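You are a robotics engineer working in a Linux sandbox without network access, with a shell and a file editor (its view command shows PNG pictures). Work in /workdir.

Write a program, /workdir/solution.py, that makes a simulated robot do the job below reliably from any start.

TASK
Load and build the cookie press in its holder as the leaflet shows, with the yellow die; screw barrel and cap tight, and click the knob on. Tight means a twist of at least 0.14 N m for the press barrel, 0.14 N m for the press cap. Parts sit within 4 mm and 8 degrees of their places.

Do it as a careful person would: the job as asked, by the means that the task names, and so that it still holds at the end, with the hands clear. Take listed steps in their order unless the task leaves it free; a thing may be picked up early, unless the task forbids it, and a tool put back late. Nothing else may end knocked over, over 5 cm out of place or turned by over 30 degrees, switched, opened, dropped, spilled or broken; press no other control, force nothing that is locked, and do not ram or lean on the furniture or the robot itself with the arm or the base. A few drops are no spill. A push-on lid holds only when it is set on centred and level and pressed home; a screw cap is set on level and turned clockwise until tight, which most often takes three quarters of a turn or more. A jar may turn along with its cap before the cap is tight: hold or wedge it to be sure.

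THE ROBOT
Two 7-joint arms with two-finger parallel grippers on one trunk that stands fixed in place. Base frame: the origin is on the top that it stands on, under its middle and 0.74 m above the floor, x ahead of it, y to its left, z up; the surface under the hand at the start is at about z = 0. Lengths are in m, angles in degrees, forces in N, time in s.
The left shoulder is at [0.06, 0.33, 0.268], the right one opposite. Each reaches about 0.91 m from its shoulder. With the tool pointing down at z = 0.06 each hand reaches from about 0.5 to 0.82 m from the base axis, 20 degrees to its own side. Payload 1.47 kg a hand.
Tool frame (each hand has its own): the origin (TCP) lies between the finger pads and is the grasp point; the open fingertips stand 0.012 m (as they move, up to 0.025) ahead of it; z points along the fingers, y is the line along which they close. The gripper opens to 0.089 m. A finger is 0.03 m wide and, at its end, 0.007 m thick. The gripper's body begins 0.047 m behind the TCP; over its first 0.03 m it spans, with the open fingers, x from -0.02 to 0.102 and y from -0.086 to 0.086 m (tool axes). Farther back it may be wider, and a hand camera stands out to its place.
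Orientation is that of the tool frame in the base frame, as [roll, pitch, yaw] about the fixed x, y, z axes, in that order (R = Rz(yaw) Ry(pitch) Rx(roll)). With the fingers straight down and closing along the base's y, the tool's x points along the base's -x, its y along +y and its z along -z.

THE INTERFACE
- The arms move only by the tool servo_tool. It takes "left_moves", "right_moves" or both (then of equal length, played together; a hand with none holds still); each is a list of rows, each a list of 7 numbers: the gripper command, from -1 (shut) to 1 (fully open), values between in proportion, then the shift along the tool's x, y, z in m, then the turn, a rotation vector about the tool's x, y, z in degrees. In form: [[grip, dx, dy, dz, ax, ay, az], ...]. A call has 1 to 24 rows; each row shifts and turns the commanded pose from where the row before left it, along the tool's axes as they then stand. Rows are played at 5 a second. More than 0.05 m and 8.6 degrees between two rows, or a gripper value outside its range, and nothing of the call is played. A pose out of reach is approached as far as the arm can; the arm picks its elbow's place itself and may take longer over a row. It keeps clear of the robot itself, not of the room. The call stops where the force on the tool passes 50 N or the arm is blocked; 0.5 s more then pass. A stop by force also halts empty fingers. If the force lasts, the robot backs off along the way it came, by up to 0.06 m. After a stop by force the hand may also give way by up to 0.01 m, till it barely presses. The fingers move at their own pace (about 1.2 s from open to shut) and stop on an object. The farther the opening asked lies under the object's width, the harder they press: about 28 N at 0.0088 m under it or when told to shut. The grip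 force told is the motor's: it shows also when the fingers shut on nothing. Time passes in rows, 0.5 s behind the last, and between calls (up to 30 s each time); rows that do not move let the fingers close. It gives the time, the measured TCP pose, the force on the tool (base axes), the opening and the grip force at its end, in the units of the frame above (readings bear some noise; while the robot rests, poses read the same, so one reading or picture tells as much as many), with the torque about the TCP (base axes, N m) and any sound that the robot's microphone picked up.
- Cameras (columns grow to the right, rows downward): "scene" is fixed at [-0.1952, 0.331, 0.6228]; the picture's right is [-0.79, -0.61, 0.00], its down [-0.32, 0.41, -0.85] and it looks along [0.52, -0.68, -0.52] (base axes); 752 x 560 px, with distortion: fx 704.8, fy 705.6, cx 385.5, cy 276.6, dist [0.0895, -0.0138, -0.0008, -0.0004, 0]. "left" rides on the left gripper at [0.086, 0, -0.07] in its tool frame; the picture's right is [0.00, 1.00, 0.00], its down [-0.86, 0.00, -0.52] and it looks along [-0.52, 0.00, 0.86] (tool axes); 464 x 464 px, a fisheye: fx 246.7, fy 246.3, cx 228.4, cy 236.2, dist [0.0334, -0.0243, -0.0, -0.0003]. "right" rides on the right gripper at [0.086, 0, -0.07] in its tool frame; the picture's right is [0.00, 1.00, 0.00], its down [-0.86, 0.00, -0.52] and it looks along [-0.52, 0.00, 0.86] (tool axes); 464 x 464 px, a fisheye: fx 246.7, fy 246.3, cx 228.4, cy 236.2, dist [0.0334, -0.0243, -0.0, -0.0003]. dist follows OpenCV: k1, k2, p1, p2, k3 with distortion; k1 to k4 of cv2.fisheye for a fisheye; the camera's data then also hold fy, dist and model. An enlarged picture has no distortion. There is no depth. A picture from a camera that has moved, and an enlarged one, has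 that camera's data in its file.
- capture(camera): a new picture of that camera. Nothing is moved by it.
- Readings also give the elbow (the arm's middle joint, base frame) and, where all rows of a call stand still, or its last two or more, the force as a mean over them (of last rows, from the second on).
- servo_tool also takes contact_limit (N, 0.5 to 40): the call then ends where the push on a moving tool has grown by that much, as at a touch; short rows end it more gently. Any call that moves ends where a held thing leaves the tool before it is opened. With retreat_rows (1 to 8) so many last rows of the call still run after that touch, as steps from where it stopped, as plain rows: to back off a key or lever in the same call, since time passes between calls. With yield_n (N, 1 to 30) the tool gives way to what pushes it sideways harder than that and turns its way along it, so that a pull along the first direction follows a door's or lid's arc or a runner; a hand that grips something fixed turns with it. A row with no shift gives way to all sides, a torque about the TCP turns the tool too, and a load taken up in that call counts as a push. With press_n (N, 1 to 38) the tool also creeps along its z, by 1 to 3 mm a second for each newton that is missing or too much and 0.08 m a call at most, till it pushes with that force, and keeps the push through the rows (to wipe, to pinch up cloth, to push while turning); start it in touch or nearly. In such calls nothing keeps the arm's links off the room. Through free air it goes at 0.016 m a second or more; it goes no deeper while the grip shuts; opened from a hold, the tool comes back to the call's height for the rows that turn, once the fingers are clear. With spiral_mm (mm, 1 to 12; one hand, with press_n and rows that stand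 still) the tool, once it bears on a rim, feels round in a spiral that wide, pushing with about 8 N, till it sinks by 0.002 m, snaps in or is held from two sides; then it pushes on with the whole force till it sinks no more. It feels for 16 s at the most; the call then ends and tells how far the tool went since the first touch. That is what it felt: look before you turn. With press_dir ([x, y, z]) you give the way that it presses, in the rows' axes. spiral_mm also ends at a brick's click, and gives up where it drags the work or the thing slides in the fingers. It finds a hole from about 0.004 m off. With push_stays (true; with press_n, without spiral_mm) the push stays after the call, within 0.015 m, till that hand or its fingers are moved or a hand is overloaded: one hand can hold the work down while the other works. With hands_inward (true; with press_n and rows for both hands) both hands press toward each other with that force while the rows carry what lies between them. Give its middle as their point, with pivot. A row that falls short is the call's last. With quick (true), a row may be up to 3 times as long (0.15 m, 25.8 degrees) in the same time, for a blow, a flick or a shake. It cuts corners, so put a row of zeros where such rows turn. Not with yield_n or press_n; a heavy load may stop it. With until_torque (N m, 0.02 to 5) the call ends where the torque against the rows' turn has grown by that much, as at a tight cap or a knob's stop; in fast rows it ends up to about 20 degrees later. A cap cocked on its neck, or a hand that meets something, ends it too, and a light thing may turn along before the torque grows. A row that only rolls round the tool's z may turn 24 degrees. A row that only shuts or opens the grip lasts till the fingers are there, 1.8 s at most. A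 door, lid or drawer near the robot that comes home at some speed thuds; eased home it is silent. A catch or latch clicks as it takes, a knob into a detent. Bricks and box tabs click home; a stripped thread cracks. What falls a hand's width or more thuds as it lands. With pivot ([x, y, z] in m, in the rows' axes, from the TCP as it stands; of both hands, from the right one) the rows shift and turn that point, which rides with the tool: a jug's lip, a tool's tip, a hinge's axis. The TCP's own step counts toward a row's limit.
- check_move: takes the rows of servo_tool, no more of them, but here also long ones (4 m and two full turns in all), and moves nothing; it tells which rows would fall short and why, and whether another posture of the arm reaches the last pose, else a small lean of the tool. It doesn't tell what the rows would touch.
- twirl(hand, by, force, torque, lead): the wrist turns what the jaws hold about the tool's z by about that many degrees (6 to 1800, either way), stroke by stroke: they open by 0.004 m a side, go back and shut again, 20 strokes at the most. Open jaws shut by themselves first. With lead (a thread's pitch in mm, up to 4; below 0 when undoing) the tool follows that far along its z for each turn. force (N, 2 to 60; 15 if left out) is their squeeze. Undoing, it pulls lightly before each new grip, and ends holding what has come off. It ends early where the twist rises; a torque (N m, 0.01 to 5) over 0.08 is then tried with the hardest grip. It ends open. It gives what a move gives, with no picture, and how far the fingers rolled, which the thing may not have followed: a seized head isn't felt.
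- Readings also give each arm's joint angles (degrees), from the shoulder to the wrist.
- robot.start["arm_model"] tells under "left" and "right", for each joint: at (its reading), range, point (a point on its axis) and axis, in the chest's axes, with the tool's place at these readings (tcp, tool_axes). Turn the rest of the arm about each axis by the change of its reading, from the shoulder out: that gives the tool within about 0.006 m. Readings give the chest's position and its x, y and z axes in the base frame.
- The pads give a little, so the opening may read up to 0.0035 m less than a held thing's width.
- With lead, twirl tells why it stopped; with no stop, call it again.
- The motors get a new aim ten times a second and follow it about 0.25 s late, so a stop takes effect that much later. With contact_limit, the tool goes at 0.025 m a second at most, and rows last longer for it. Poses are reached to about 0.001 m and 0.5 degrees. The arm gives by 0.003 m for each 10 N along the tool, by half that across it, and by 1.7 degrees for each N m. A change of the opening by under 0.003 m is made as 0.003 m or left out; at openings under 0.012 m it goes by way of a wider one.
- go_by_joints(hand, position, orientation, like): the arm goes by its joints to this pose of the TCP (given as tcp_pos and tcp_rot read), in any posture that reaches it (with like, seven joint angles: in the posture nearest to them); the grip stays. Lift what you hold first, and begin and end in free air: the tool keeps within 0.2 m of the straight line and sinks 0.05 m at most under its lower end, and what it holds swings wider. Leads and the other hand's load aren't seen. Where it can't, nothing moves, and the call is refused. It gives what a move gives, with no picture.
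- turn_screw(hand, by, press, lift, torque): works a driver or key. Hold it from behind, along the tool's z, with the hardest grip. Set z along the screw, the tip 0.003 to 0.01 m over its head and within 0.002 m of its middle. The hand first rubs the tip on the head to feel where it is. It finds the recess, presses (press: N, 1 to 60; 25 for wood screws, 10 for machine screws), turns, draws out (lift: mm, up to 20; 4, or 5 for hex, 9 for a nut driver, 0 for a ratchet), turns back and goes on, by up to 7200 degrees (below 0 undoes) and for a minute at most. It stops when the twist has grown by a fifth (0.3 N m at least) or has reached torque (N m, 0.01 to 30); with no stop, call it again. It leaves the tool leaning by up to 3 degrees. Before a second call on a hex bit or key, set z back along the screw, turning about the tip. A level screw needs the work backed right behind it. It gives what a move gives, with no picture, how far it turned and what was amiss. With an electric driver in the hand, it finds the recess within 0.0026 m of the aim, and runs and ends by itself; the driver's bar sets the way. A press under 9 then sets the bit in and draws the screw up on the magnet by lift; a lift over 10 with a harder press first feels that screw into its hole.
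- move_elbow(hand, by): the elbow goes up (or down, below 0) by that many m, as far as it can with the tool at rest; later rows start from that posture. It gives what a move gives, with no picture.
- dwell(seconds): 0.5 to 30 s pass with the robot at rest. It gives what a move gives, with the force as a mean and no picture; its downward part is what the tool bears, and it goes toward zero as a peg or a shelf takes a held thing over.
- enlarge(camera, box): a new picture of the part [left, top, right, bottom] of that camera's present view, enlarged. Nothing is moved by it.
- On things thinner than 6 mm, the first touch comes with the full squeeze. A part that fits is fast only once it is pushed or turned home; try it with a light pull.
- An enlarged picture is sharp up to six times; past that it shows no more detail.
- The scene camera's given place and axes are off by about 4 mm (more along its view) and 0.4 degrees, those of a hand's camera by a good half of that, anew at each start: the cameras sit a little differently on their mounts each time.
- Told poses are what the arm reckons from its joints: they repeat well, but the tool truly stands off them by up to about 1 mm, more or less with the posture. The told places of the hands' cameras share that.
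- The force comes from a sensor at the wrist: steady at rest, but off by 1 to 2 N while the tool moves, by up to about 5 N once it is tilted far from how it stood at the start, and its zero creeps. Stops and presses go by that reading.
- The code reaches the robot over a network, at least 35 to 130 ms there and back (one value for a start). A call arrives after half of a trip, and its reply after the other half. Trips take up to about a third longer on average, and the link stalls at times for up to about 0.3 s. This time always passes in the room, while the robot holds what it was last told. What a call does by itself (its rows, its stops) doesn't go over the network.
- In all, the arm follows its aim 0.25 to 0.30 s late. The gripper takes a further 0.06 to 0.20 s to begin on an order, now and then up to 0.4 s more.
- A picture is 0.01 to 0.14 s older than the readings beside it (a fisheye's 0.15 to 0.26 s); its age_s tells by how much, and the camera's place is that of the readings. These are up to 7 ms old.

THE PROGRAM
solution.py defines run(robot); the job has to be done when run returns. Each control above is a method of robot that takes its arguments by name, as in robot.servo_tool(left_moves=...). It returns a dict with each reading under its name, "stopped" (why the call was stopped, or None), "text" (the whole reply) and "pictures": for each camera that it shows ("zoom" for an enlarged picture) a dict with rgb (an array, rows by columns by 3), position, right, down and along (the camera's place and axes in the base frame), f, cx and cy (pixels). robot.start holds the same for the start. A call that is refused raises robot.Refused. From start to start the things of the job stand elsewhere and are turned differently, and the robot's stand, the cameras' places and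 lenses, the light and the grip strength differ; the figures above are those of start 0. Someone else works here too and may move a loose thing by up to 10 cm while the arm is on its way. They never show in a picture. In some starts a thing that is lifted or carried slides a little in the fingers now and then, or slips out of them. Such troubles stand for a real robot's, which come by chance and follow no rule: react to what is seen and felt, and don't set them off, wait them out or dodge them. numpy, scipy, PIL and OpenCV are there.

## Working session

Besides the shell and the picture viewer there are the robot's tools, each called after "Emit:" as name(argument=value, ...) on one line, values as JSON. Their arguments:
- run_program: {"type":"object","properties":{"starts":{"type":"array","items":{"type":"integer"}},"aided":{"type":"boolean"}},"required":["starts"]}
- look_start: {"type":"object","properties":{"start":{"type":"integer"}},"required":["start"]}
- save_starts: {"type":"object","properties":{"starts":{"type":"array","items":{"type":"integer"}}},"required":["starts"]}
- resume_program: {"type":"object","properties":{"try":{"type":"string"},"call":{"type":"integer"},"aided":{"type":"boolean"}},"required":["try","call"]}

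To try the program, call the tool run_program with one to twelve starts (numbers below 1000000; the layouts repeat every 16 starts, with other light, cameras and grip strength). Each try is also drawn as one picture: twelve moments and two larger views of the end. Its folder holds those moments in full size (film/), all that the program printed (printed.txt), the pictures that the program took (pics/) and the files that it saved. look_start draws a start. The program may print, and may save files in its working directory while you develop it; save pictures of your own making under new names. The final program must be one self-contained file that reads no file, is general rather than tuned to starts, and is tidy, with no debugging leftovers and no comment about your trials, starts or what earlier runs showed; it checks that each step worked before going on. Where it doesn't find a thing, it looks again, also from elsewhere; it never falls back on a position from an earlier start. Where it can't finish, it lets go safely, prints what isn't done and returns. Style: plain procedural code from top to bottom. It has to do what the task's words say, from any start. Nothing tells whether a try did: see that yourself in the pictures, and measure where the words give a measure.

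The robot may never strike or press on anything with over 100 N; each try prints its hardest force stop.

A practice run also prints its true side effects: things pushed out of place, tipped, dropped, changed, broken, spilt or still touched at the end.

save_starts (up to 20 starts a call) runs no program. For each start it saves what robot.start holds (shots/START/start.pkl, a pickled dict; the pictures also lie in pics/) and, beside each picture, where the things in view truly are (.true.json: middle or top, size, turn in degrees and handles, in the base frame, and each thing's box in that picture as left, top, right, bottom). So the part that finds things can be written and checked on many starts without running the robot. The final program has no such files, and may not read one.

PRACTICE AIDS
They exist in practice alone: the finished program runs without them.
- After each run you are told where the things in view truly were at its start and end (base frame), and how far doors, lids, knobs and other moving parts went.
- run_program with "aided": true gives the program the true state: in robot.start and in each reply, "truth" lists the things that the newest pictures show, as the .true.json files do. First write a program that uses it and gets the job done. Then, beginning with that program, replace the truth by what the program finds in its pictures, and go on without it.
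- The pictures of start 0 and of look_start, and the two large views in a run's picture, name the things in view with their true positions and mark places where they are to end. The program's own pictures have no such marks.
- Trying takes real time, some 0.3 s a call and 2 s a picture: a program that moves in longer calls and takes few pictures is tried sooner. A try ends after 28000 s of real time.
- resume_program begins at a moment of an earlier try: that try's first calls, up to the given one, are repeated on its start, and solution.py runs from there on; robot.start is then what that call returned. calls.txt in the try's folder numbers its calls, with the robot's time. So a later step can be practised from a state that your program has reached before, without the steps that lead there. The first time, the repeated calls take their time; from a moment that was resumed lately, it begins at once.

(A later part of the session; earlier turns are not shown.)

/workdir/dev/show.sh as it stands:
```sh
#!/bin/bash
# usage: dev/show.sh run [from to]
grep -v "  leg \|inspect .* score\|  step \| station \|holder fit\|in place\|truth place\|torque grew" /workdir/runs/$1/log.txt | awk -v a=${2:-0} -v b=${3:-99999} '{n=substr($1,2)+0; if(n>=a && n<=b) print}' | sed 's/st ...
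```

Emit:
run_program(starts=[340,341,342,343,344,345,346,347,348,349,350,351], aided=true)

```text
start 340: the program ran to its end; ended at 1267 s after 733 calls; force stops 0; side effects: none; picture: runs/055_start340/film.png
truly, at the start (base frame, m): press ring middle [0.206, -0.125, 0.011], turned -94.0 degrees; press die middle [0.295, -0.284, 0.004], turned 19.0 degrees; cocoa dough middle [0.419, -0.391, 0.014], turned 144.0 degrees; vanilla dough middle [0.316, -0.374, 0.014], turned -115.0 degrees; press piston middle [0.418, -0.159, 0.035], turned 175.0 degrees; press barrel middle [0.424, 0.078, 0.022], turned 172.0 degrees; press cap middle [0.09, -0.22, 0.008], turned 94.0 degrees; press knob middle [0.319, -0.066, 0.012], turned -6.0 degrees; press die middle [0.343, 0.01, 0.004], turned -90.0 degrees; press die middle [0.258, 0.01, 0.004], turned -90.0 degrees; leaflet middle [0.602, -0.214, 0.133], turned -86.0 degrees; round mould cup middle [0.408, 0.145, 0.015], turned -90.0 degrees; hexagon mould cup middle [0.328, 0.145, 0.015], turned -106.0 degrees; square mould cup middle [0.248, 0.153, 0.015], turned -98.0 degrees; mould button middle [0.438, 0.23, 0.008], turned -90.0 degrees; mould button middle [0.243, 0.212, 0.008], turned -90.0 degrees
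truly, at the end (base frame, m): press ring middle [0.329, -0.19, 0.023], turned -90.0 degrees; press die middle [0.332, -0.191, 0.032], turned 34.0 degrees; cocoa dough middle [0.419, -0.391, 0.014], turned 144.0 degrees; vanilla dough middle [0.316, -0.374, 0.014], turned -115.0 degrees; press piston middle [0.418, -0.159, 0.035], turned 175.0 degrees; press barrel middle [0.424, 0.078, 0.022], turned 172.0 degrees; press cap middle [0.09, -0.22, 0.008], turned 94.0 degrees; press knob middle [0.319, -0.066, 0.012], turned -6.0 degrees; press die middle [0.343, 0.01, 0.004], turned -90.0 degrees; press die middle [0.258, 0.01, 0.004], turned -90.0 degrees; leaflet middle [0.602, -0.214, 0.133], turned -86.0 degrees; hexagon mould cup middle [0.328, 0.145, 0.015], turned -106.0 degrees; round mould cup middle [0.408, 0.145, 0.015], turned -90.0 degrees; square mould cup middle [0.248, 0.153, 0.015], turned -98.0 degrees; mould button middle [0.243, 0.212, 0.008], turned -90.0 degrees; mould button middle [0.438, 0.23, 0.008], turned -90.0 degrees
The die has slipped out
Looking for the die
Looking for the die
Looking for the die
Looking for the die
Looking for the die
Looking for the die
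Looking for the die
Looking for the die
Looking for the die
Looking for the die
Looking for the die
Looking for the die
Had to stop: until
Not fitted: die, barrel, cocoa, vanilla, piston, cap, knob

start 341: the program ran to its end; ended at 1066 s after 715 calls; force stops 0; side effects: none; picture: runs/055_start341/film.png
truly, at the start (base frame, m): press ring middle [0.189, -0.07, 0.011], turned -123.0 degrees; press die middle [0.181, -0.31, 0.004], turned 64.0 degrees; cocoa dough middle [0.458, -0.259, 0.014], turned 133.0 degrees; vanilla dough middle [0.279, -0.399, 0.014], turned -164.0 degrees; press piston middle [0.453, -0.331, 0.035], turned -34.0 degrees; press barrel middle [0.301, -0.072, 0.022], turned 72.0 degrees; press cap middle [0.358, -0.43, 0.008], turned -169.0 degrees; press knob middle [0.441, -0.038, 0.012], turned -160.0 degrees; leaflet middle [0.603, -0.192, 0.133], turned -90.0 degrees; press die middle [0.343, 0.01, 0.004], turned -90.0 degrees; press die middle [0.258, 0.01, 0.004], turned -90.0 degrees; round mould cup middle [0.408, 0.145, 0.015], turned -90.0 degrees; hexagon mould cup middle [0.328, 0.145, 0.015], turned -106.0 degrees; square mould cup middle [0.248, 0.153, 0.015], turned -98.0 degrees; mould button middle [0.438, 0.23, 0.008], turned -90.0 degrees
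truly, at the end (base frame, m): press ring middle [0.328, -0.19, 0.023], turned -152.0 degrees; press die middle [0.328, -0.19, 0.02], turned 48.0 degrees; cocoa dough middle [0.327, -0.191, 0.038], turned 124.0 degrees; vanilla dough middle [0.328, -0.189, 0.066], turned -117.0 degrees; press piston middle [0.327, -0.19, 0.115], turned -6.0 degrees; press barrel middle [0.328, -0.19, 0.069], turned -90.0 degrees; press cap middle [0.328, -0.19, 0.111], turned -122.0 degrees; press knob middle [0.327, -0.19, 0.152], turned 156.0 degrees; leaflet middle [0.622, 0.34, 0.133], turned -90.0 degrees; mould button middle [0.438, 0.23, 0.008], turned -90.0 degrees; mould button middle [0.243, 0.27, 0.008], turned -90.0 degrees; round mould cup middle [0.408, 0.145, 0.015], turned -90.0 degrees; hexagon mould cup middle [0.328, 0.145, 0.015], turned -106.0 degrees; mould button middle [0.243, 0.212, 0.008], turned -90.0 degrees; square stamp middle [0.408, 0.527, 0.032], turned -81.0 degrees; round stamp middle [0.328, 0.535, 0.032], turned -90.0 degrees
Missed the die
Looking for the die
The barrel has slipped out
Looking for the barrel
The barrel's thread doesn't take; turning it end for end
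The barrel has slipped out
Looking for the barrel
The barrel's thread doesn't take; turning it end for end
The press is built.

start 342: the program ran to its end; ended at 1286 s after 821 calls; force stops 0; side effects: none; picture: runs/055_start342/film.png
truly, at the start (base frame, m): press ring middle [0.376, 0.081, 0.011], turned -56.0 degrees; press die middle [0.246, -0.017, 0.004], turned 32.0 degrees; cocoa dough middle [0.141, -0.128, 0.014], turned 84.0 degrees; vanilla dough middle [0.275, -0.44, 0.014], turned -123.0 degrees; press piston middle [0.357, -0.309, 0.035], turned 135.0 degrees; press barrel middle [0.393, -0.225, 0.022], turned -149.0 degrees; press cap middle [0.405, -0.127, 0.008], turned 128.0 degrees; press knob middle [0.337, 0.0, 0.012], turned 51.0 degrees; leaflet middle [0.572, -0.14, 0.133], turned -90.0 degrees; press die middle [0.293, 0.06, 0.004], turned -90.0 degrees; round mould cup middle [0.358, 0.195, 0.015], turned -90.0 degrees; hexagon mould cup middle [0.278, 0.195, 0.015], turned -106.0 degrees; mould button middle [0.388, 0.28, 0.008], turned -90.0 degrees; press die middle [0.208, 0.06, 0.004], turned -90.0 degrees; leaflet middle [0.572, 0.39, 0.133], turned -90.0 degrees; square mould cup middle [0.198, 0.203, 0.015], turned -98.0 degrees
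truly, at the end (base frame, m): press ring middle [0.278, -0.14, 0.023], turned -91.0 degrees; press die middle [0.278, -0.139, 0.02], turned -11.0 degrees; cocoa dough middle [0.279, -0.141, 0.038], turned 137.0 degrees; vanilla dough middle [0.277, -0.14, 0.066], turned 86.0 degrees; press piston middle [0.279, -0.139, 0.115], turned 128.0 degrees; press barrel middle [0.278, -0.14, 0.069], turned 19.0 degrees; press cap middle [0.278, -0.14, 0.111], turned 142.0 degrees; press knob middle [0.279, -0.139, 0.152], turned -96.0 degrees; leaflet middle [0.572, 0.39, 0.133], turned -90.0 degrees; mould button middle [0.388, 0.28, 0.008], turned -90.0 degrees; round mould cup middle [0.358, 0.195, 0.015], turned -90.0 degrees; hexagon mould cup middle [0.278, 0.195, 0.015], turned -106.0 degrees; mould button middle [0.193, 0.32, 0.008], turned -90.0 degrees; mould spring middle [0.193, 0.38, 0.01], turned -90.0 degrees; mould button middle [0.193, 0.262, 0.008], turned -90.0 degrees; square mould cup middle [0.198, 0.203, 0.015], turned -98.0 degrees
The barrel's thread doesn't take; turning it end for end
The piston has slipped out
Looking for the piston
The knob has slipped out
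Looking for the knob
The press is built.

start 343: the program ran to its end; ended at 1403 s after 856 calls; force stops 0; side effects: none; picture: runs/055_start343/film.png
truly, at the start (base frame, m): press ring middle [0.113, -0.016, 0.011], turned 45.0 degrees; press die middle [0.11, -0.196, 0.004], turned 34.0 degrees; cocoa dough middle [0.473, -0.043, 0.014], turned 165.0 degrees; vanilla dough middle [0.388, -0.301, 0.014], turned 178.0 degrees; press piston middle [0.362, -0.363, 0.035], turned -39.0 degrees; press barrel middle [0.246, -0.18, 0.022], turned 62.0 degrees; press cap middle [0.28, -0.353, 0.008], turned -155.0 degrees; press knob middle [0.208, -0.363, 0.012], turned -77.0 degrees; leaflet middle [0.621, -0.164, 0.133], turned -90.0 degrees; press die middle [0.343, 0.01, 0.004], turned -90.0 degrees; round mould cup middle [0.408, 0.145, 0.015], turned -90.0 degrees; press die middle [0.258, 0.01, 0.004], turned -90.0 degrees; hexagon mould cup middle [0.328, 0.145, 0.015], turned -106.0 degrees; mould button middle [0.438, 0.23, 0.008], turned -90.0 degrees; square mould cup middle [0.248, 0.153, 0.015], turned -98.0 degrees; mould button middle [0.243, 0.212, 0.008], turned -90.0 degrees
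truly, at the end (base frame, m): press ring middle [0.328, -0.19, 0.023], turned 29.0 degrees; press die middle [0.328, -0.19, 0.02], turned -105.0 degrees; cocoa dough middle [0.33, -0.191, 0.038], turned 150.0 degrees; vanilla dough middle [0.33, -0.191, 0.066], turned -167.0 degrees; press piston middle [0.329, -0.19, 0.115], turned 4.0 degrees; press barrel middle [0.328, -0.19, 0.068], turned -24.0 degrees; press cap middle [0.329, -0.19, 0.11], turned -54.0 degrees; press knob middle [0.329, -0.19, 0.152], turned -176.0 degrees; leaflet middle [0.622, 0.34, 0.133], turned -90.0 degrees; mould button middle [0.438, 0.23, 0.008], turned -90.0 degrees; mould button middle [0.243, 0.27, 0.008], turned -90.0 degrees; round mould cup middle [0.408, 0.145, 0.015], turned -90.0 degrees; hexagon mould cup middle [0.328, 0.145, 0.015], turned -106.0 degrees; mould button middle [0.243, 0.212, 0.008], turned -90.0 degrees; square stamp middle [0.408, 0.527, 0.032], turned -81.0 degrees; round stamp middle [0.328, 0.535, 0.032], turned -90.0 degrees
Missed the ring
Looking for the ring
The die has slipped out
Looking for the die
Looking for the die
Looking for the die
The piston has slipped out
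The cap has slipped out
Looking for the cap
The press is built.

start 344: the program ran to its end; ended at 186 s after 123 calls; force stops 0; side effects: none; picture: runs/055_start344/film.png
truly, at the start (base frame, m): press ring middle [0.135, -0.089, 0.011], turned 139.0 degrees; press die middle [0.331, -0.189, 0.004], turned -52.0 degrees; cocoa dough middle [0.366, -0.119, 0.014], turned 126.0 degrees; vanilla dough middle [0.247, -0.048, 0.014], turned 165.0 degrees; press piston middle [0.212, -0.297, 0.035], turned -79.0 degrees; press barrel middle [0.34, 0.064, 0.022], turned 100.0 degrees; press cap middle [0.029, -0.125, 0.008], turned 84.0 degrees; press knob middle [0.285, -0.489, 0.012], turned 4.0 degrees; leaflet middle [0.524, -0.185, 0.133], turned -90.0 degrees; press die middle [0.243, 0.01, 0.004], turned -90.0 degrees; round mould cup middle [0.308, 0.145, 0.015], turned -90.0 degrees; hexagon mould cup middle [0.228, 0.145, 0.015], turned -106.0 degrees; press die middle [0.158, 0.01, 0.004], turned -90.0 degrees; mould button middle [0.338, 0.23, 0.008], turned -90.0 degrees; square mould cup middle [0.148, 0.153, 0.015], turned -98.0 degrees
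truly, at the end (base frame, m): press ring middle [0.135, -0.089, 0.011], turned 139.0 degrees; press die middle [0.331, -0.189, 0.004], turned -52.0 degrees; cocoa dough middle [0.366, -0.119, 0.014], turned 126.0 degrees; vanilla dough middle [0.247, -0.048, 0.014], turned 165.0 degrees; press piston middle [0.212, -0.297, 0.035], turned -79.0 degrees; press barrel middle [0.34, 0.064, 0.022], turned 100.0 degrees; press cap middle [0.029, -0.125, 0.008], turned 84.0 degrees; press knob middle [0.285, -0.489, 0.012], turned 4.0 degrees; leaflet middle [0.522, 0.34, 0.133], turned -90.0 degrees; mould button middle [0.338, 0.23, 0.008], turned -90.0 degrees; round mould cup middle [0.308, 0.145, 0.015], turned -90.0 degrees; square stamp middle [0.308, 0.527, 0.032], turned -81.0 degrees; hexagon mould cup middle [0.228, 0.145, 0.015], turned -106.0 degrees; mould button middle [0.143, 0.27, 0.008], turned -90.0 degrees; round stamp middle [0.228, 0.535, 0.032], turned -90.0 degrees; mould button middle [0.143, 0.212, 0.008], turned -90.0 degrees
Not fitted: ring, die, barrel, cocoa, vanilla, piston, cap, knob

start 345: the program ran to its end; ended at 1058 s after 717 calls; force stops 0; side effects: none; picture: runs/055_start345/film.png
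truly, at the start (base frame, m): press ring middle [0.434, 0.063, 0.011], turned -131.0 degrees; press die middle [0.411, -0.203, 0.004], turned 7.0 degrees; cocoa dough middle [0.443, -0.288, 0.014], turned 126.0 degrees; vanilla dough middle [0.242, -0.164, 0.014], turned 93.0 degrees; press piston middle [0.295, -0.368, 0.035], turned -111.0 degrees; press barrel middle [0.433, -0.04, 0.044], turned -90.0 degrees; press cap middle [0.255, -0.092, 0.008], turned -177.0 degrees; press knob middle [0.339, -0.298, 0.012], turned -153.0 degrees; press die middle [0.343, 0.01, 0.004], turned -90.0 degrees; leaflet middle [0.603, -0.125, 0.133], turned -94.0 degrees; press die middle [0.258, 0.01, 0.004], turned -90.0 degrees; round mould cup middle [0.408, 0.145, 0.015], turned -90.0 degrees; hexagon mould cup middle [0.328, 0.145, 0.015], turned -106.0 degrees; square mould cup middle [0.248, 0.153, 0.015], turned -98.0 degrees; mould button middle [0.438, 0.23, 0.008], turned -90.0 degrees; mould button middle [0.243, 0.212, 0.008], turned -90.0 degrees
truly, at the end (base frame, m): press ring middle [0.328, -0.19, 0.023], turned 88.0 degrees; press die middle [0.328, -0.19, 0.02], turned 77.0 degrees; cocoa dough middle [0.329, -0.189, 0.038], turned 110.0 degrees; vanilla dough middle [0.33, -0.189, 0.066], turned 154.0 degrees; press piston middle [0.328, -0.189, 0.115], turned -81.0 degrees; press barrel middle [0.328, -0.19, 0.069], turned -107.0 degrees; press cap middle [0.341, -0.185, 0.133], turned 180.0 degrees; press knob middle [0.339, -0.298, 0.012], turned -153.0 degrees; press die middle [0.343, 0.01, 0.004], turned -90.0 degrees; press die middle [0.258, 0.01, 0.004], turned -90.0 degrees; leaflet middle [0.603, -0.125, 0.133], turned -94.0 degrees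; leaflet middle [0.622, 0.34, 0.133], turned -90.0 degrees; mould button middle [0.438, 0.23, 0.008], turned -90.0 degrees; mould spring middle [0.243, 0.33, 0.01], turned -90.0 degrees; mould button middle [0.243, 0.27, 0.008], turned -90.0 degrees; round mould cup middle [0.408, 0.145, 0.015], turned -90.0 degrees
The die has slipped out
Looking for the die
The cap has slipped out
Looking for the cap
Looking for the cap
Looking for the cap
Looking for the cap
Looking for the cap
Looking for the cap
Looking for the cap
Looking for the cap
Looking for the cap
Looking for the cap
Looking for the cap
Looking for the cap
Had to stop: until
Not fitted: cap, knob

start 346: the program ran to its end; ended at 1059 s after 706 calls; force stops 0; side effects: none; picture: runs/055_start346/film.png
truly, at the start (base frame, m): press ring middle [0.145, -0.05, 0.011], turned -62.0 degrees; press die middle [0.063, -0.176, 0.004], turned -164.0 degrees; cocoa dough middle [0.081, 0.084, 0.014], turned 72.0 degrees; vanilla dough middle [0.367, -0.186, 0.014], turned -169.0 degrees; press piston middle [0.358, -0.273, 0.035], turned -68.0 degrees; press barrel middle [0.341, 0.042, 0.022], turned -24.0 degrees; press cap middle [0.31, -0.413, 0.008], turned -80.0 degrees; press knob middle [0.265, -0.231, 0.012], turned 99.0 degrees; leaflet middle [0.525, -0.162, 0.133], turned -90.0 degrees; press die middle [0.243, 0.06, 0.004], turned -90.0 degrees; round mould cup middle [0.308, 0.195, 0.015], turned -90.0 degrees; hexagon mould cup middle [0.228, 0.195, 0.015], turned -106.0 degrees; mould button middle [0.338, 0.28, 0.008], turned -90.0 degrees; press die middle [0.158, 0.06, 0.004], turned -90.0 degrees
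truly, at the end (base frame, m): press ring middle [0.228, -0.14, 0.023], turned -152.0 degrees; press die middle [0.228, -0.14, 0.02], turned -13.0 degrees; cocoa dough middle [0.229, -0.14, 0.038], turned 127.0 degrees; vanilla dough middle [0.229, -0.139, 0.066], turned -149.0 degrees; press piston middle [0.229, -0.139, 0.115], turned -68.0 degrees; press barrel middle [0.228, -0.14, 0.069], turned 16.0 degrees; press cap middle [0.228, -0.14, 0.111], turned -48.0 degrees; press knob middle [0.229, -0.139, 0.152], turned 116.0 degrees; leaflet middle [0.522, 0.39, 0.133], turned -90.0 degrees; mould button middle [0.338, 0.28, 0.008], turned -90.0 degrees; round mould cup middle [0.308, 0.195, 0.015], turned -90.0 degrees; hexagon mould cup middle [0.228, 0.195, 0.015], turned -106.0 degrees; press die middle [0.158, 0.06, 0.004], turned -90.0 degrees; press die middle [0.243, 0.06, 0.004], turned -90.0 degrees; leaflet middle [0.525, -0.162, 0.133], turned -90.0 degrees; mould button middle [0.143, 0.32, 0.008], turned -90.0 degrees
The ring has slipped out
Looking for the ring
The vanilla has slipped out
Looking for the vanilla
Missed the knob
Looking for the knob
The press is built.

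start 347: the program ran to its end; ended at 973 s after 655 calls; force stops 0; side effects: none; picture: runs/055_start347/film.png
truly, at the start (base frame, m): press ring middle [0.173, -0.149, 0.011], turned 8.0 degrees; press die middle [0.264, -0.085, 0.004], turned 157.0 degrees; cocoa dough middle [0.392, -0.148, 0.014], turned -108.0 degrees; vanilla dough middle [0.189, -0.282, 0.014], turned 43.0 degrees; press piston middle [0.273, -0.374, 0.035], turned 162.0 degrees; press barrel middle [0.387, 0.01, 0.022], turned 158.0 degrees; press cap middle [0.417, -0.274, 0.008], turned -145.0 degrees; press knob middle [0.188, -0.356, 0.012], turned -52.0 degrees; leaflet middle [0.576, -0.161, 0.133], turned -90.0 degrees; press die middle [0.293, 0.01, 0.004], turned -90.0 degrees; round mould cup middle [0.358, 0.145, 0.015], turned -90.0 degrees; press die middle [0.208, 0.01, 0.004], turned -90.0 degrees; hexagon mould cup middle [0.278, 0.145, 0.015], turned -106.0 degrees; mould button middle [0.388, 0.23, 0.008], turned -90.0 degrees; square mould cup middle [0.198, 0.153, 0.015], turned -98.0 degrees
truly, at the end (base frame, m): press ring middle [0.279, -0.19, 0.023], turned 30.0 degrees; press die middle [0.279, -0.19, 0.02], turned 52.0 degrees; cocoa dough middle [0.278, -0.191, 0.038], turned -118.0 degrees; vanilla dough middle [0.278, -0.19, 0.066], turned -7.0 degrees; press piston middle [0.279, -0.19, 0.115], turned -178.0 degrees; press barrel middle [0.279, -0.19, 0.069], turned 39.0 degrees; press cap middle [0.279, -0.19, 0.111], turned -158.0 degrees; press knob middle [0.279, -0.19, 0.152], turned -22.0 degrees; leaflet middle [0.572, 0.34, 0.133], turned -90.0 degrees; mould button middle [0.388, 0.23, 0.008], turned -90.0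 degrees; round mould cup middle [0.358, 0.145, 0.015], turned -90.0 degrees; mould spring middle [0.193, 0.33, 0.01], turned -90.0 degrees; square stamp middle [0.358, 0.527, 0.032], turned -81.0 degrees; mould button middle [0.193, 0.27, 0.008], turned -90.0 degrees; hexagon mould cup middle [0.278, 0.145, 0.015], turned -106.0 degrees; round stamp middle [0.278, 0.535, 0.032], turned -90.0 degrees
The ring has slipped out
Looking for the ring
The die has slipped out
Looking for the die
The barrel's thread doesn't take; turning it end for end
The piston has slipped out
The press is built.

start 348: the program ran to its end; ended at 1479 s after 875 calls; force stops 0; side effects: none; picture: runs/055_start348/film.png
truly, at the start (base frame, m): press ring middle [0.187, -0.106, 0.011], turned 106.0 degrees; press die middle [0.228, -0.207, 0.004], turned 31.0 degrees; cocoa dough middle [0.261, -0.121, 0.014], turned 48.0 degrees; vanilla dough middle [0.35, -0.334, 0.014], turned 153.0 degrees; press piston middle [0.19, -0.297, 0.035], turned -140.0 degrees; press barrel middle [0.424, -0.29, 0.022], turned -109.0 degrees; press cap middle [0.457, -0.15, 0.008], turned 162.0 degrees; press knob middle [0.32, -0.468, 0.012], turned 90.0 degrees; press die middle [0.343, 0.01, 0.004], turned -90.0 degrees; press die middle [0.258, 0.01, 0.004], turned -90.0 degrees; round mould cup middle [0.408, 0.145, 0.015], turned -90.0 degrees; hexagon mould cup middle [0.328, 0.145, 0.015], turned -106.0 degrees; leaflet middle [0.622, -0.19, 0.133], turned -90.0 degrees; square mould cup middle [0.248, 0.153, 0.015], turned -98.0 degrees; mould button middle [0.438, 0.23, 0.008], turned -90.0 degrees; mould button middle [0.243, 0.212, 0.008], turned -90.0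 degrees
truly, at the end (base frame, m): press ring middle [0.328, -0.19, 0.023], turned 148.0 degrees; press die middle [0.328, -0.19, 0.02], turned 114.0 degrees; cocoa dough middle [0.329, -0.189, 0.038], turned 134.0 degrees; vanilla dough middle [0.329, -0.191, 0.066], turned 178.0 degrees; press piston middle [0.328, -0.189, 0.115], turned 140.0 degrees; press barrel middle [0.328, -0.19, 0.069], turned -122.0 degrees; press cap middle [0.328, -0.19, 0.111], turned -69.0 degrees; press knob middle [0.328, -0.189, 0.152], turned -75.0 degrees; leaflet middle [0.622, 0.34, 0.133], turned -90.0 degrees; mould button middle [0.438, 0.23, 0.008], turned -90.0 degrees; mould spring middle [0.243, 0.33, 0.01], turned -90.0 degrees; mould button middle [0.243, 0.27, 0.008], turned -90.0 degrees; round mould cup middle [0.408, 0.145, 0.015], turned -90.0 degrees; hexagon mould cup middle [0.328, 0.145, 0.015], turned -106.0 degrees; mould button middle [0.243, 0.212, 0.008], turned -90.0 degrees; square stamp middle [0.408, 0.527, 0.032], turned -81.0 degrees
The die has slipped out
Looking for the die
Looking for the die
Looking for the die
Looking for the die
Looking for the die
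Looking for the die
The barrel has slipped out
Looking for the barrel
The cocoa has slipped out
The press is built.

start 349: the program ran to its end; ended at 1188 s after 749 calls; force stops 0; side effects: none; picture: runs/055_start349/film.png
truly, at the start (base frame, m): press ring middle [0.226, -0.184, 0.011], turned -114.0 degrees; press die middle [0.389, -0.341, 0.004], turned 28.0 degrees; cocoa dough middle [0.38, -0.086, 0.014], turned 154.0 degrees; vanilla dough middle [0.196, -0.423, 0.014], turned -13.0 degrees; press piston middle [0.239, -0.065, 0.035], turned -86.0 degrees; press barrel middle [0.447, -0.216, 0.022], turned 6.0 degrees; press cap middle [0.396, -0.43, 0.008], turned -58.0 degrees; press knob middle [0.288, -0.322, 0.012], turned 175.0 degrees; leaflet middle [0.622, -0.19, 0.133], turned -90.0 degrees; press die middle [0.343, 0.01, 0.004], turned -90.0 degrees; round mould cup middle [0.408, 0.145, 0.015], turned -90.0 degrees; press die middle [0.258, 0.01, 0.004], turned -90.0 degrees; hexagon mould cup middle [0.328, 0.145, 0.015], turned -106.0 degrees; mould button middle [0.438, 0.23, 0.008], turned -90.0 degrees; square mould cup middle [0.248, 0.153, 0.015], turned -98.0 degrees; mould button middle [0.243, 0.212, 0.008], turned -90.0 degrees
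truly, at the end (base frame, m): press ring middle [0.328, -0.19, 0.023], turned -93.0 degrees; press die middle [0.328, -0.19, 0.02], turned 55.0 degrees; cocoa dough middle [0.329, -0.19, 0.038], turned 114.0 degrees; vanilla dough middle [0.33, -0.189, 0.066], turned 76.0 degrees; press piston middle [0.328, -0.19, 0.115], turned -85.0 degrees; press barrel middle [0.328, -0.19, 0.069], turned -178.0 degrees; press cap middle [0.319, -0.179, 0.133], turned -4.0 degrees; press knob middle [0.288, -0.322, 0.012], turned 175.0 degrees; press die middle [0.346, 0.011, 0.004], turned -90.0 degrees; press die middle [0.244, 0.022, 0.004], turned -78.0 degrees; leaflet middle [0.622, -0.19, 0.133], turned -90.0 degrees; leaflet middle [0.622, 0.34, 0.133], turned -90.0 degrees; round mould cup middle [0.408, 0.145, 0.015], turned -90.0 degrees; hexagon mould cup middle [0.328, 0.145, 0.015], turned -106.0 degrees; mould button middle [0.243, 0.212, 0.008], turned -90.0 degrees; square mould cup middle [0.248, 0.153, 0.015], turned -98.0 degrees
The barrel has slipped out
Looking for the barrel
Drawing the barrel into the open
Looking for the barrel
The cap has slipped out
Looking for the cap
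Looking for the cap
Looking for the cap
Looking for the cap
Looking for the cap
Looking for the cap
Looking for the cap
Looking for the cap
Looking for the cap
Looking for the cap
Looking for the cap
Looking for the cap
Had to stop: until
Not fitted: cap, knob

start 350: the program ran to its end; ended at 1809 s after 1093 calls; force stops 0; side effects: none; picture: runs/055_start350/film.png
truly, at the start (base frame, m): press ring middle [0.19, -0.165, 0.011], turned 70.0 degrees; press die middle [0.365, -0.217, 0.004], turned -175.0 degrees; cocoa dough middle [0.395, -0.296, 0.014], turned -109.0 degrees; vanilla dough middle [0.209, -0.412, 0.014], turned -9.0 degrees; press piston middle [0.368, -0.003, 0.035], turned -54.0 degrees; press barrel middle [0.342, -0.09, 0.022], turned 93.0 degrees; press cap middle [0.327, -0.378, 0.008], turned -27.0 degrees; press knob middle [0.161, -0.083, 0.012], turned -115.0 degrees; leaflet middle [0.572, -0.14, 0.133], turned -90.0 degrees; press die middle [0.293, 0.06, 0.004], turned -90.0 degrees; round mould cup middle [0.358, 0.195, 0.015], turned -90.0 degrees; press die middle [0.208, 0.06, 0.004], turned -90.0 degrees; hexagon mould cup middle [0.278, 0.195, 0.015], turned -106.0 degrees; mould button middle [0.388, 0.28, 0.008], turned -90.0 degrees
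truly, at the end (base frame, m): press ring middle [0.278, -0.14, 0.023], turned 87.0 degrees; press die middle [0.279, -0.14, 0.02], turned -168.0 degrees; cocoa dough middle [0.278, -0.141, 0.038], turned -96.0 degrees; vanilla dough middle [0.267, -0.127, 0.127], turned 26.0 degrees; press piston middle [0.368, -0.003, 0.035], turned -54.0 degrees; press barrel middle [0.278, -0.14, 0.069], turned -100.0 degrees; press cap middle [0.327, -0.378, 0.008], turned -27.0 degrees; press knob middle [0.161, -0.083, 0.012], turned -115.0 degrees; press die middle [0.293, 0.06, 0.004], turned -90.0 degrees; press die middle [0.208, 0.06, 0.004], turned -90.0 degrees; leaflet middle [0.572, 0.39, 0.133], turned -90.0 degrees; hexagon mould cup middle [0.278, 0.195, 0.015], turned -106.0 degrees; mould button middle [0.388, 0.28, 0.008], turned -90.0 degrees; square mould cup middle [0.198, 0.203, 0.015], turned -98.0 degrees; round mould cup middle [0.358, 0.195, 0.015], turned -90.0 degrees; leaflet middle [0.572, -0.14, 0.133], turned -90.0 degrees
Missed the die
Looking for the die
The die has slipped out
Looking for the die
Looking for the die
Looking for the die
Looking for the die
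Looking for the die
Looking for the die
The barrel's thread doesn't take; turning it end for end
The vanilla has slipped out
Looking for the vanilla
Looking for the vanilla
Looking for the vanilla
Looking for the vanilla
Looking for the vanilla
Looking for the vanilla
Looking for the vanilla
Looking for the vanilla
Looking for the vanilla
Looking for the vanilla
Looking for the vanilla
Looking for the vanilla
Had to stop: until
Not fitted: vanilla, piston, cap, knob

start 351: the program ran to its end; ended at 1233 s after 882 calls; force stops 0; side effects: none; picture: runs/055_start351/film.png
truly, at the start (base frame, m): press ring middle [0.182, -0.285, 0.011], turned 58.0 degrees; press die middle [0.389, -0.085, 0.004], turned -33.0 degrees; cocoa dough middle [0.288, -0.298, 0.014], turned -39.0 degrees; vanilla dough middle [0.215, -0.364, 0.014], turned -155.0 degrees; press piston middle [0.298, -0.409, 0.035], turned -51.0 degrees; press barrel middle [0.471, 0.009, 0.022], turned 93.0 degrees; press cap middle [0.195, -0.079, 0.008], turned -157.0 degrees; press knob middle [0.118, -0.424, 0.012], turned 62.0 degrees; press die middle [0.343, 0.01, 0.004], turned -90.0 degrees; leaflet middle [0.583, -0.268, 0.133], turned -92.0 degrees; round mould cup middle [0.408, 0.145, 0.015], turned -90.0 degrees; press die middle [0.258, 0.01, 0.004], turned -90.0 degrees; hexagon mould cup middle [0.328, 0.145, 0.015], turned -106.0 degrees; mould button middle [0.438, 0.23, 0.008], turned -90.0 degrees; square mould cup middle [0.248, 0.153, 0.015], turned -98.0 degrees; mould button middle [0.243, 0.212, 0.008], turned -90.0 degrees
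truly, at the end (base frame, m): press ring middle [0.328, -0.19, 0.023], turned 28.0 degrees; press die middle [0.328, -0.19, 0.02], turned -35.0 degrees; cocoa dough middle [0.326, -0.19, 0.038], turned 155.0 degrees; vanilla dough middle [0.329, -0.189, 0.066], turned -82.0 degrees; press piston middle [0.328, -0.189, 0.115], turned -7.0 degrees; press barrel middle [0.328, -0.19, 0.069], turned 179.0 degrees; press cap middle [0.328, -0.19, 0.111], turned 159.0 degrees; press knob middle [0.328, -0.189, 0.152], turned -177.0 degrees; leaflet middle [0.622, 0.34, 0.133], turned -90.0 degrees; mould button middle [0.438, 0.23, 0.008], turned -90.0 degrees; mould spring middle [0.243, 0.33, 0.01], turned -90.0 degrees; mould button middle [0.243, 0.27, 0.008], turned -90.0 degrees; round mould cup middle [0.408, 0.145, 0.015], turned -90.0 degrees; hexagon mould cup middle [0.328, 0.145, 0.015], turned -106.0 degrees; mould button middle [0.243, 0.212, 0.008], turned -90.0 degrees; square stamp middle [0.408, 0.527, 0.032], turned -81.0 degrees
Missed the die
Looking for the die
Missed the die
The die has slipped out
The barrel's thread doesn't take; turning it end for end
The cocoa has slipped out
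Looking for the cocoa
The vanilla has slipped out
Missed the knob
Missed the knob
Drawing the knob into the open
Looking for the knob
The press is built.
```

```bash
cd /workdir; cut -c1-220 runs/055_start344/log.txt | head -60; tail -30 runs/055_start344/calls.txt | cut -c1-200
```

```text
[37] holder fit [4, 4, 2, 4] [ 227.16 -191.03    0.07   -1.96   -1.      2.53    3.61   -1.11    0.54] rms 0.196
[37] holder fit [4, 4, 2, 4] [ 227.15 -191.03    0.08   -1.97   -0.99    2.54    3.68   -1.1     0.54] rms 0.195
[78] holder fit [4, 4, 2, 4] [ 226.85 -190.86   -0.04   -2.42   -0.6     2.52    4.14    0.16    1.03] rms 0.165
[78] holder fit [4, 4, 2, 4] [ 226.85 -190.86   -0.04   -2.45   -0.6     2.53    4.13    0.27    1.1 ] rms 0.163
[120] holder fit [4, 4, 2, 4] [ 227.03 -190.96   -0.04   -2.29   -0.81    2.33    4.69   -0.18    1.24] rms 0.194
[120] holder fit [4, 4, 2, 4] [ 227.03 -190.96   -0.04   -2.31   -0.79    2.35    4.81   -0.06    1.33] rms 0.195
[123] PRINT Not fitted: ring, die, barrel, cocoa, vanilla, piston, cap, knob
94 140.7 s capture
95 142.5 s go_by_joints
96 143.8 s go_by_joints
97 145.1 s go_by_joints
98 146.4 s go_by_joints
99 148.2 s go_by_joints
100 149.5 s go_by_joints
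101 150.3 s servo_tool
102 152.2 s go_by_joints
103 154.1 s go_by_joints
104 154.1 s capture
105 155.6 s go_by_joints
106 157.1 s go_by_joints
107 157.1 s capture
108 160.2 s go_by_joints
109 160.2 s capture
110 162.5 s go_by_joints
111 162.6 s capture
112 168.5 s go_by_joints
113 171.9 s go_by_joints
114 172.0 s enlarge
115 174.5 s go_by_joints
116 174.6 s enlarge
117 177.2 s go_by_joints
118 177.2 s enlarge
119 180.1 s go_by_joints
120 180.2 s enlarge
121 182.2 s go_by_joints
122 184.2 s go_by_joints
123 186.2 s go_by_joints
```

```bash
cd /workdir && W=150 dev/show.sh 055_start340 90 420 | grep -v "things\|Looking" | head -70; grep -h "INJECTED" runs/055_*/log.txt | wc -l; grep -H "INJECTED" runs/055_start3{45,49,50}/log.txt; for s in 45 49; do grep -A8 "INJECTED DROP cap" runs/055_start3$s/log.txt | cut -c1-150; done
```

```text
[90] ==== die 139.9
[90] pick die left lean -0 [ 52.  46.  28.  71. -21.  68. -25.]
[94]    truth inspect die error [-1.4 -0.8  0. ] tilt 0 yaw 19.0 
[105] gripped l [0.2937, -0.2847, 0.0264] yaw -105.1 F [-0.3, -0.1, 0.3] Tz 0.0 w 0.0408 27.9  
[110]    truth hold die error [-0.8  0.6 -1.3] tilt 0 yaw 50.0 true slide [ 0.8 -0.6 -1.3]
[111] INJECTED DROP die [ 326. -189.  109.] [-12.   4.]
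[112] PRINT The die has slipped out
[112] ==== die 168.4
[118] felt die 28.0 l [0.3267, -0.1899, 0.0763] yaw -74.7 F [0.0, -0.4, 0.4] Tz 0.0 w 0.0 20.9 STOP11 
[121] nudged 0 28.2 l [0.3283, -0.1944, 0.0765] yaw -74.7 F [0.2, 0.1, 3.4] Tz -0.01 w 0.0 20.5  
[125] felt die 27.8 l [0.3271, -0.1902, 0.0761] yaw -74.7 F [0.0, -0.2, 0.3] Tz 0.0 w 0.0 20.6 STOP10 
[128] nudged 180 27.7 l [0.3252, -0.1875, 0.076] yaw -74.8 F [-0.1, -1.3, 4.4] Tz 0.0 w 0.0 20.5  
[132] felt die 27.6 l [0.3276, -0.1904, 0.0759] yaw -74.8 F [0.1, -0.3, 0.4] Tz -0.01 w 0.0 20.0 STOP11 
[135] nudged 90 27.8 l [0.3224, -0.1912, 0.0761] yaw -74.8 F [0.1, -0.5, 3.1] Tz 0.01 w 0.0 20.0  
[139] felt die 27.6 l [0.3266, -0.1905, 0.0759] yaw -74.8 F [0.3, -0.5, 0.2] Tz 0.01 w 0.0 20.5 STOP11 
[142] nudged 270 28.1 l [0.3303, -0.1901, 0.0764] yaw -74.8 F [-1.5, -1.2, 3.4] Tz 0.0 w 0.0 22.4  
[146] felt die 27.5 l [0.3268, -0.1902, 0.0758] yaw -74.8 F [0.1, -0.6, 0.1] Tz 0.0 w 0.0 20.4 STOP11 
[149] nudged 45 28.3 l [0.3256, -0.1937, 0.0766] yaw -74.7 F [0.1, -0.2, 3.6] Tz 0.01 w 0.0 20.6  
[153] felt die 27.4 l [0.3265, -0.1906, 0.0757] yaw -74.8 F [0.4, -0.5, 0.6] Tz 0.01 w 0.0 19.9 STOP10 
[156] nudged 225 28.0 l [0.3289, -0.1883, 0.0763] yaw -74.8 F [-0.9, -1.4, 4.0] Tz 0.0 w 0.0 22.0  
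[160] felt die 27.8 l [0.327, -0.19, 0.0761] yaw -74.8 F [0.3, -0.4, 0.6] Tz 0.0 w 0.0 20.1 STOP11 
[163] nudged 135 27.9 l [0.3241, -0.189, 0.0762] yaw -74.8 F [0.5, -1.1, 4.1] Tz 0.01 w 0.0 20.5  
[167] felt die 27.7 l [0.3268, -0.1903, 0.076] yaw -74.8 F [0.1, -0.6, 0.4] Tz 0.0 w 0.0 20.7 STOP11 
[170] nudged 315 28.1 l [0.3297, -0.1923, 0.0764] yaw -74.8 F [-0.4, -0.5, 4.6] Tz -0.02 w 0.0 20.3  
[174] felt die 27.7 l [0.3271, -0.1905, 0.076] yaw -74.8 F [0.3, -0.5, 0.6] Tz 0.0 w 0.0 20.3 STOP11 
[175] ==== die 298.2
[255] felt die 28.3 r [0.3285, -0.1893, 0.0766] yaw -44.7 F [-0.3, -0.1, 0.2] Tz 0.01 w 0.0 22.5 STOP11 
[258] nudged 0 28.4 r [0.3308, -0.1922, 0.0767] yaw -44.6 F [-1.1, -0.1, 4.8] Tz 0.03 w 0.0 21.6  
[262] felt die 28.3 r [0.3286, -0.1889, 0.0766] yaw -44.7 F [-0.7, -0.1, 0.2] Tz 0.0 w 0.0 22.3 STOP10 
[265] nudged 180 28.7 r [0.3253, -0.1868, 0.077] yaw -44.7 F [0.0, 0.2, 2.9] Tz 0.0 w 0.0 22.7  
[269] felt die 28.2 r [0.3282, -0.1896, 0.0765] yaw -44.7 F [-0.3, -0.1, 0.4] Tz 0.02 w 0.0 22.7 STOP10 
[272] nudged 90 28.3 r [0.326, -0.1913, 0.0766] yaw -44.6 F [-0.2, 0.3, 4.2] Tz 0.01 w 0.0 22.4  
[276] felt die 28.1 r [0.3285, -0.1898, 0.0764] yaw -44.6 F [-0.3, -0.1, 0.2] Tz 0.01 w 0.0 22.2 STOP10 
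[279] nudged 270 28.1 r [0.3293, -0.187, 0.0764] yaw -44.6 F [-0.6, -0.3, 0.2] Tz 0.01 w 0.0 22.7 STOP17 
[283] felt die 28.2 r [0.328, -0.189, 0.0765] yaw -44.6 F [-0.3, -0.2, 0.1] Tz 0.01 w 0.0 22.7 STOP10 
[286] nudged 45 28.5 r [0.3293, -0.1929, 0.0768] yaw -44.6 F [-0.1, 0.5, 4.1] Tz 0.01 w 0.0 23.1  
[290] felt die 28.3 r [0.3283, -0.1895, 0.0766] yaw -44.6 F [-0.4, -0.1, 0.2] Tz 0.0 w 0.0 22.6 STOP10 
[293] nudged 225 28.5 r [0.3279, -0.1855, 0.0768] yaw -44.5 F [-0.8, -1.2, 5.2] Tz 0.01 w 0.0 22.2  
[297] felt die 28.1 r [0.329, -0.1899, 0.0764] yaw -44.6 F [-0.4, -0.3, 0.1] Tz 0.02 w 0.0 22.9 STOP10 
[300] nudged 135 28.2 r [0.3256, -0.1884, 0.0765] yaw -44.6 F [0.5, -0.4, 5.6] Tz 0.01 w 0.0 22.6  
[304] felt die 28.1 r [0.328, -0.1889, 0.0764] yaw -44.6 F [-0.5, -0.3, 0.4] Tz 0.01 w 0.0 22.5 STOP11 
[307] nudged 315 28.6 r [0.3314, -0.1896, 0.0769] yaw -44.6 F [-1.2, 0.0, 2.8] Tz 0.0 w 0.0 22.5  
[311] felt die 28.2 r [0.3286, -0.1897, 0.0765] yaw -44.6 F [-0.4, -0.1, 0.7] Tz 0.01 w 0.0 23.0 STOP10 
[312] ==== die 534.4
[396] felt die 27.6 l [0.3272, -0.1899, 0.0759] yaw 90.4 F [-0.3, -0.4, 0.1] Tz 0.02 w 0.0 20.8 STOP11 
[399] nudged 0 28.1 l [0.3271, -0.1878, 0.0764] yaw 90.3 F [-0.3, -1.1, 4.2] Tz 0.0 w 0.0 21.3  
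[403] felt die 27.5 l [0.3274, -0.1907, 0.0758] yaw 90.3 F [-0.3, -0.3, 0.6] Tz 0.01 w 0.0 21.2 STOP11 
[406] nudged 180 28.1 l [0.3266, -0.1941, 0.0764] yaw 90.3 F [-0.1, -0.1, 3.7] Tz 0.01 w 0.0 21.6  
[410] felt die 27.6 l [0.3272, -0.1901, 0.0759] yaw 90.3 F [-0.3, -0.4, 0.4] Tz 0.02 w 0.0 21.1 STOP11 
[413] nudged 90 28.1 l [0.33, -0.1909, 0.0764] yaw 90.2 F [-1.5, -0.5, 4.6] Tz 0.03 w 0.0 22.0  
[417] felt die 27.6 l [0.3263, -0.1902, 0.0759] yaw 90.3 F [-0.4, -0.7, 0.6] Tz 0.0 w 0.0 20.9 STOP11 
[420] nudged 270 28.0 l [0.3235, -0.1908, 0.0763] yaw 90.3 F [0.0, -0.3, 4.3] Tz 0.0 w 0.0 21.2  
23
runs/055_start345/log.txt:[107] INJECTED DROP die [ 327. -189.  109.] [  7. -21.]
runs/055_start345/log.txt:[383] INJECTED DROP cap [ 327. -189.  208.] [-2. 18.]
runs/055_start349/log.txt:[146] INJECTED DROP barrel [ 329. -191.  149.] [ 2. 24.]
runs/055_start349/log.txt:[426] INJECTED DROP cap [ 329. -191.  208.] [ -1. -13.]
runs/055_start350/log.txt:[156] INJECTED DROP die [ 279. -140.  109.]
runs/055_start350/log.txt:[734] INJECTED DROP vanilla [ 279. -141.  177.] [-1. 15.]
[383] INJECTED DROP cap [ 327. -189.  208.] [-2. 18.]
[384] PRINT The cap has slipped out
[384] ==== cap 559.0
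[388] felt cap 25.8 r [0.3268, -0.1888, 0.1695] yaw 89.9 F [1.4, 0.4, 1.1] Tz -0.01 w 0.0299 0.4 stopped in row 12 (right hand): the forc 
[389] ==== cap 567.6
[389] PRINT Looking for the cap
[413] things knob 338 -298 1;
[413] PRINT Looking for the cap
[439] things knob 338 -298 1;
[426] INJECTED DROP cap [ 329. -191.  208.] [ -1. -13.]
[427] PRINT The cap has slipped out
[427] ==== cap 686.1
[431] felt cap 25.2 r [0.3286, -0.19, 0.1689] yaw 45.1 F [-0.7, -0.3, 0.1] Tz 0.0 w 0.03 0.1 stopped in row 13 (right hand): the forc 
[432] ==== cap 695.1
[432] PRINT Looking for the cap
[456] things knob 290 -322 1;
[456] PRINT Looking for the cap
[482] things knob 290 -322 1;
```

```bash
cd /workdir && cat dev/t14.py | head -50; ls runs/055_start344/pics | head -60 | tr '\n' ' '; cat runs/055_start344/pics/000_left.json | head -c 900
```

```text
exec(open('/workdir/dev/truth.py').read())
def replay(run, ckpt, files):
    fake(int(run.split('start')[1]) % 16)
    S.update(pickle.load(open(f'/workdir/runs/{run}/{ckpt}', 'rb'))); S['now'] = dict(S['now'])
    out = []
    for f in files:
        h = 'left' if '_left' in f else 'right'; pic = load(f); v = corrected(pic, np.zeros(6))
        R = v['axes'] @ S['lens'][h]['axes'].T; p = v['eye'] - R @ S['lens'][h]['eye']
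        _, q = postures(h, p, R[None], [0] if h == 'left' else [25, 0, 50])
        S['now'][h + '_joint angles'] = q[0]; S['now'][OTHER[h] + '_joint angles'] = PARKED[OTHER[h]]; S['now'][h + '_width'] = 0.089
        out.append(hand_view(h, pic))
    return out
def debug(*a): print(*a)
if __name__ == '__main__':
    run = '033_start7'
    fs = sorted([f for f in glob.glob(f'/workdir/runs/{run}/pics/*.png') if ('_left' in f or '_right' in f)], key=lambda f: int(f.split('/')[-1].split('_')[0]))
    fs = [f for f in fs if int(f.split('/')[-1].split('_')[0]) > 250]
    views = replay(run, 's218_barrel.pkl', fs[:8])
    read_table(views)
    print([(round(s, 2), n, np.round(middle_of(n, p) * 1000), p[1][2, 2]) for s, n, p in S['ranked']])
    pose = on_table('barrel', np.array([0.195, -0.233, 0]), np.eye(3))
    print([overlap(v, 'barrel', pose) for v in views], match(views, 'barrel', pose))
    ims = []
    for v in views:
        c = project(v, middle_of('barrel', pose)).astype(int)
        a = v['rgb'][:, :, ::-1].copy(); b = np.dstack([v['table'] * 200, v['hazy'] * 255, v['hazy'] * 255 + (1 - v['clear']) * 100]).clip(0, 255).astype(np.uint8)
        ims += [cv2.resize(cv2.getRectSubPix(x, (90, 90), tuple(map(float, c))), (270, 270), interpolation=cv2.INTER_NEAREST) for x in (a, b)]
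    g = np.nan_to_num(votes(views, 'hazy'))[110:170, 230:290]
    ims.append(cv2.resize(np.dstack([g * 255, g * 255, (g > 0.4) * 255]).astype(np.uint8), (270, 270), interpolation=cv2.INTER_NEAREST))
    tile(ims, 6, 'v/a.png')
000_left.json 000_left.png 000_right.json 000_right.png 000_scene.json 000_scene.png 008_right.json 008_right.png 010_right.json 010_right.png 012_right.json 012_right.png 015_right.json 015_right.png 027_left.json 027_left.png 029_left.json 029_left.png 032_left.json 032_left.png 034_left.json 034_left.png 038_zoom.json 038_zoom.png 041_zoom.json 041_zoom.png 043_zoom.json 043_zoom.png 046_zoom.json 046_zoom.png 058_right.json 058_right.png 062_right.json 062_right.png 064_right.json 064_right.png 067_right.json 067_right.png 078_left.json 078_left.png 080_left.json 080_left.png 083_left.json 083_left.png 085_left.json 085_left.png 089_zoom.json 089_zoom.png 092_zoom.json 092_zoom.png 094_zoom.json 094_zoom.png 096_zoom.json 096_zoom.png 108_right.json 108_right.png 110_right.json 110_right.png 113_right.json 113_right.png {"position": [0.3043, -0.0294, 0.3986], "right": [0.0012, 1.0, -0.0011], "down": [0.8558, -0.0005, 0.5173], "along": [0.5173, -0.0016, -0.8558], "f": 246.7, "cx": 228.4, "cy": 236.2, "fy": 246.3, "dist": [0.0334, -0.0243, -0.0, -0.0003], "model": "fisheye", "age_s": 0.191}
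```

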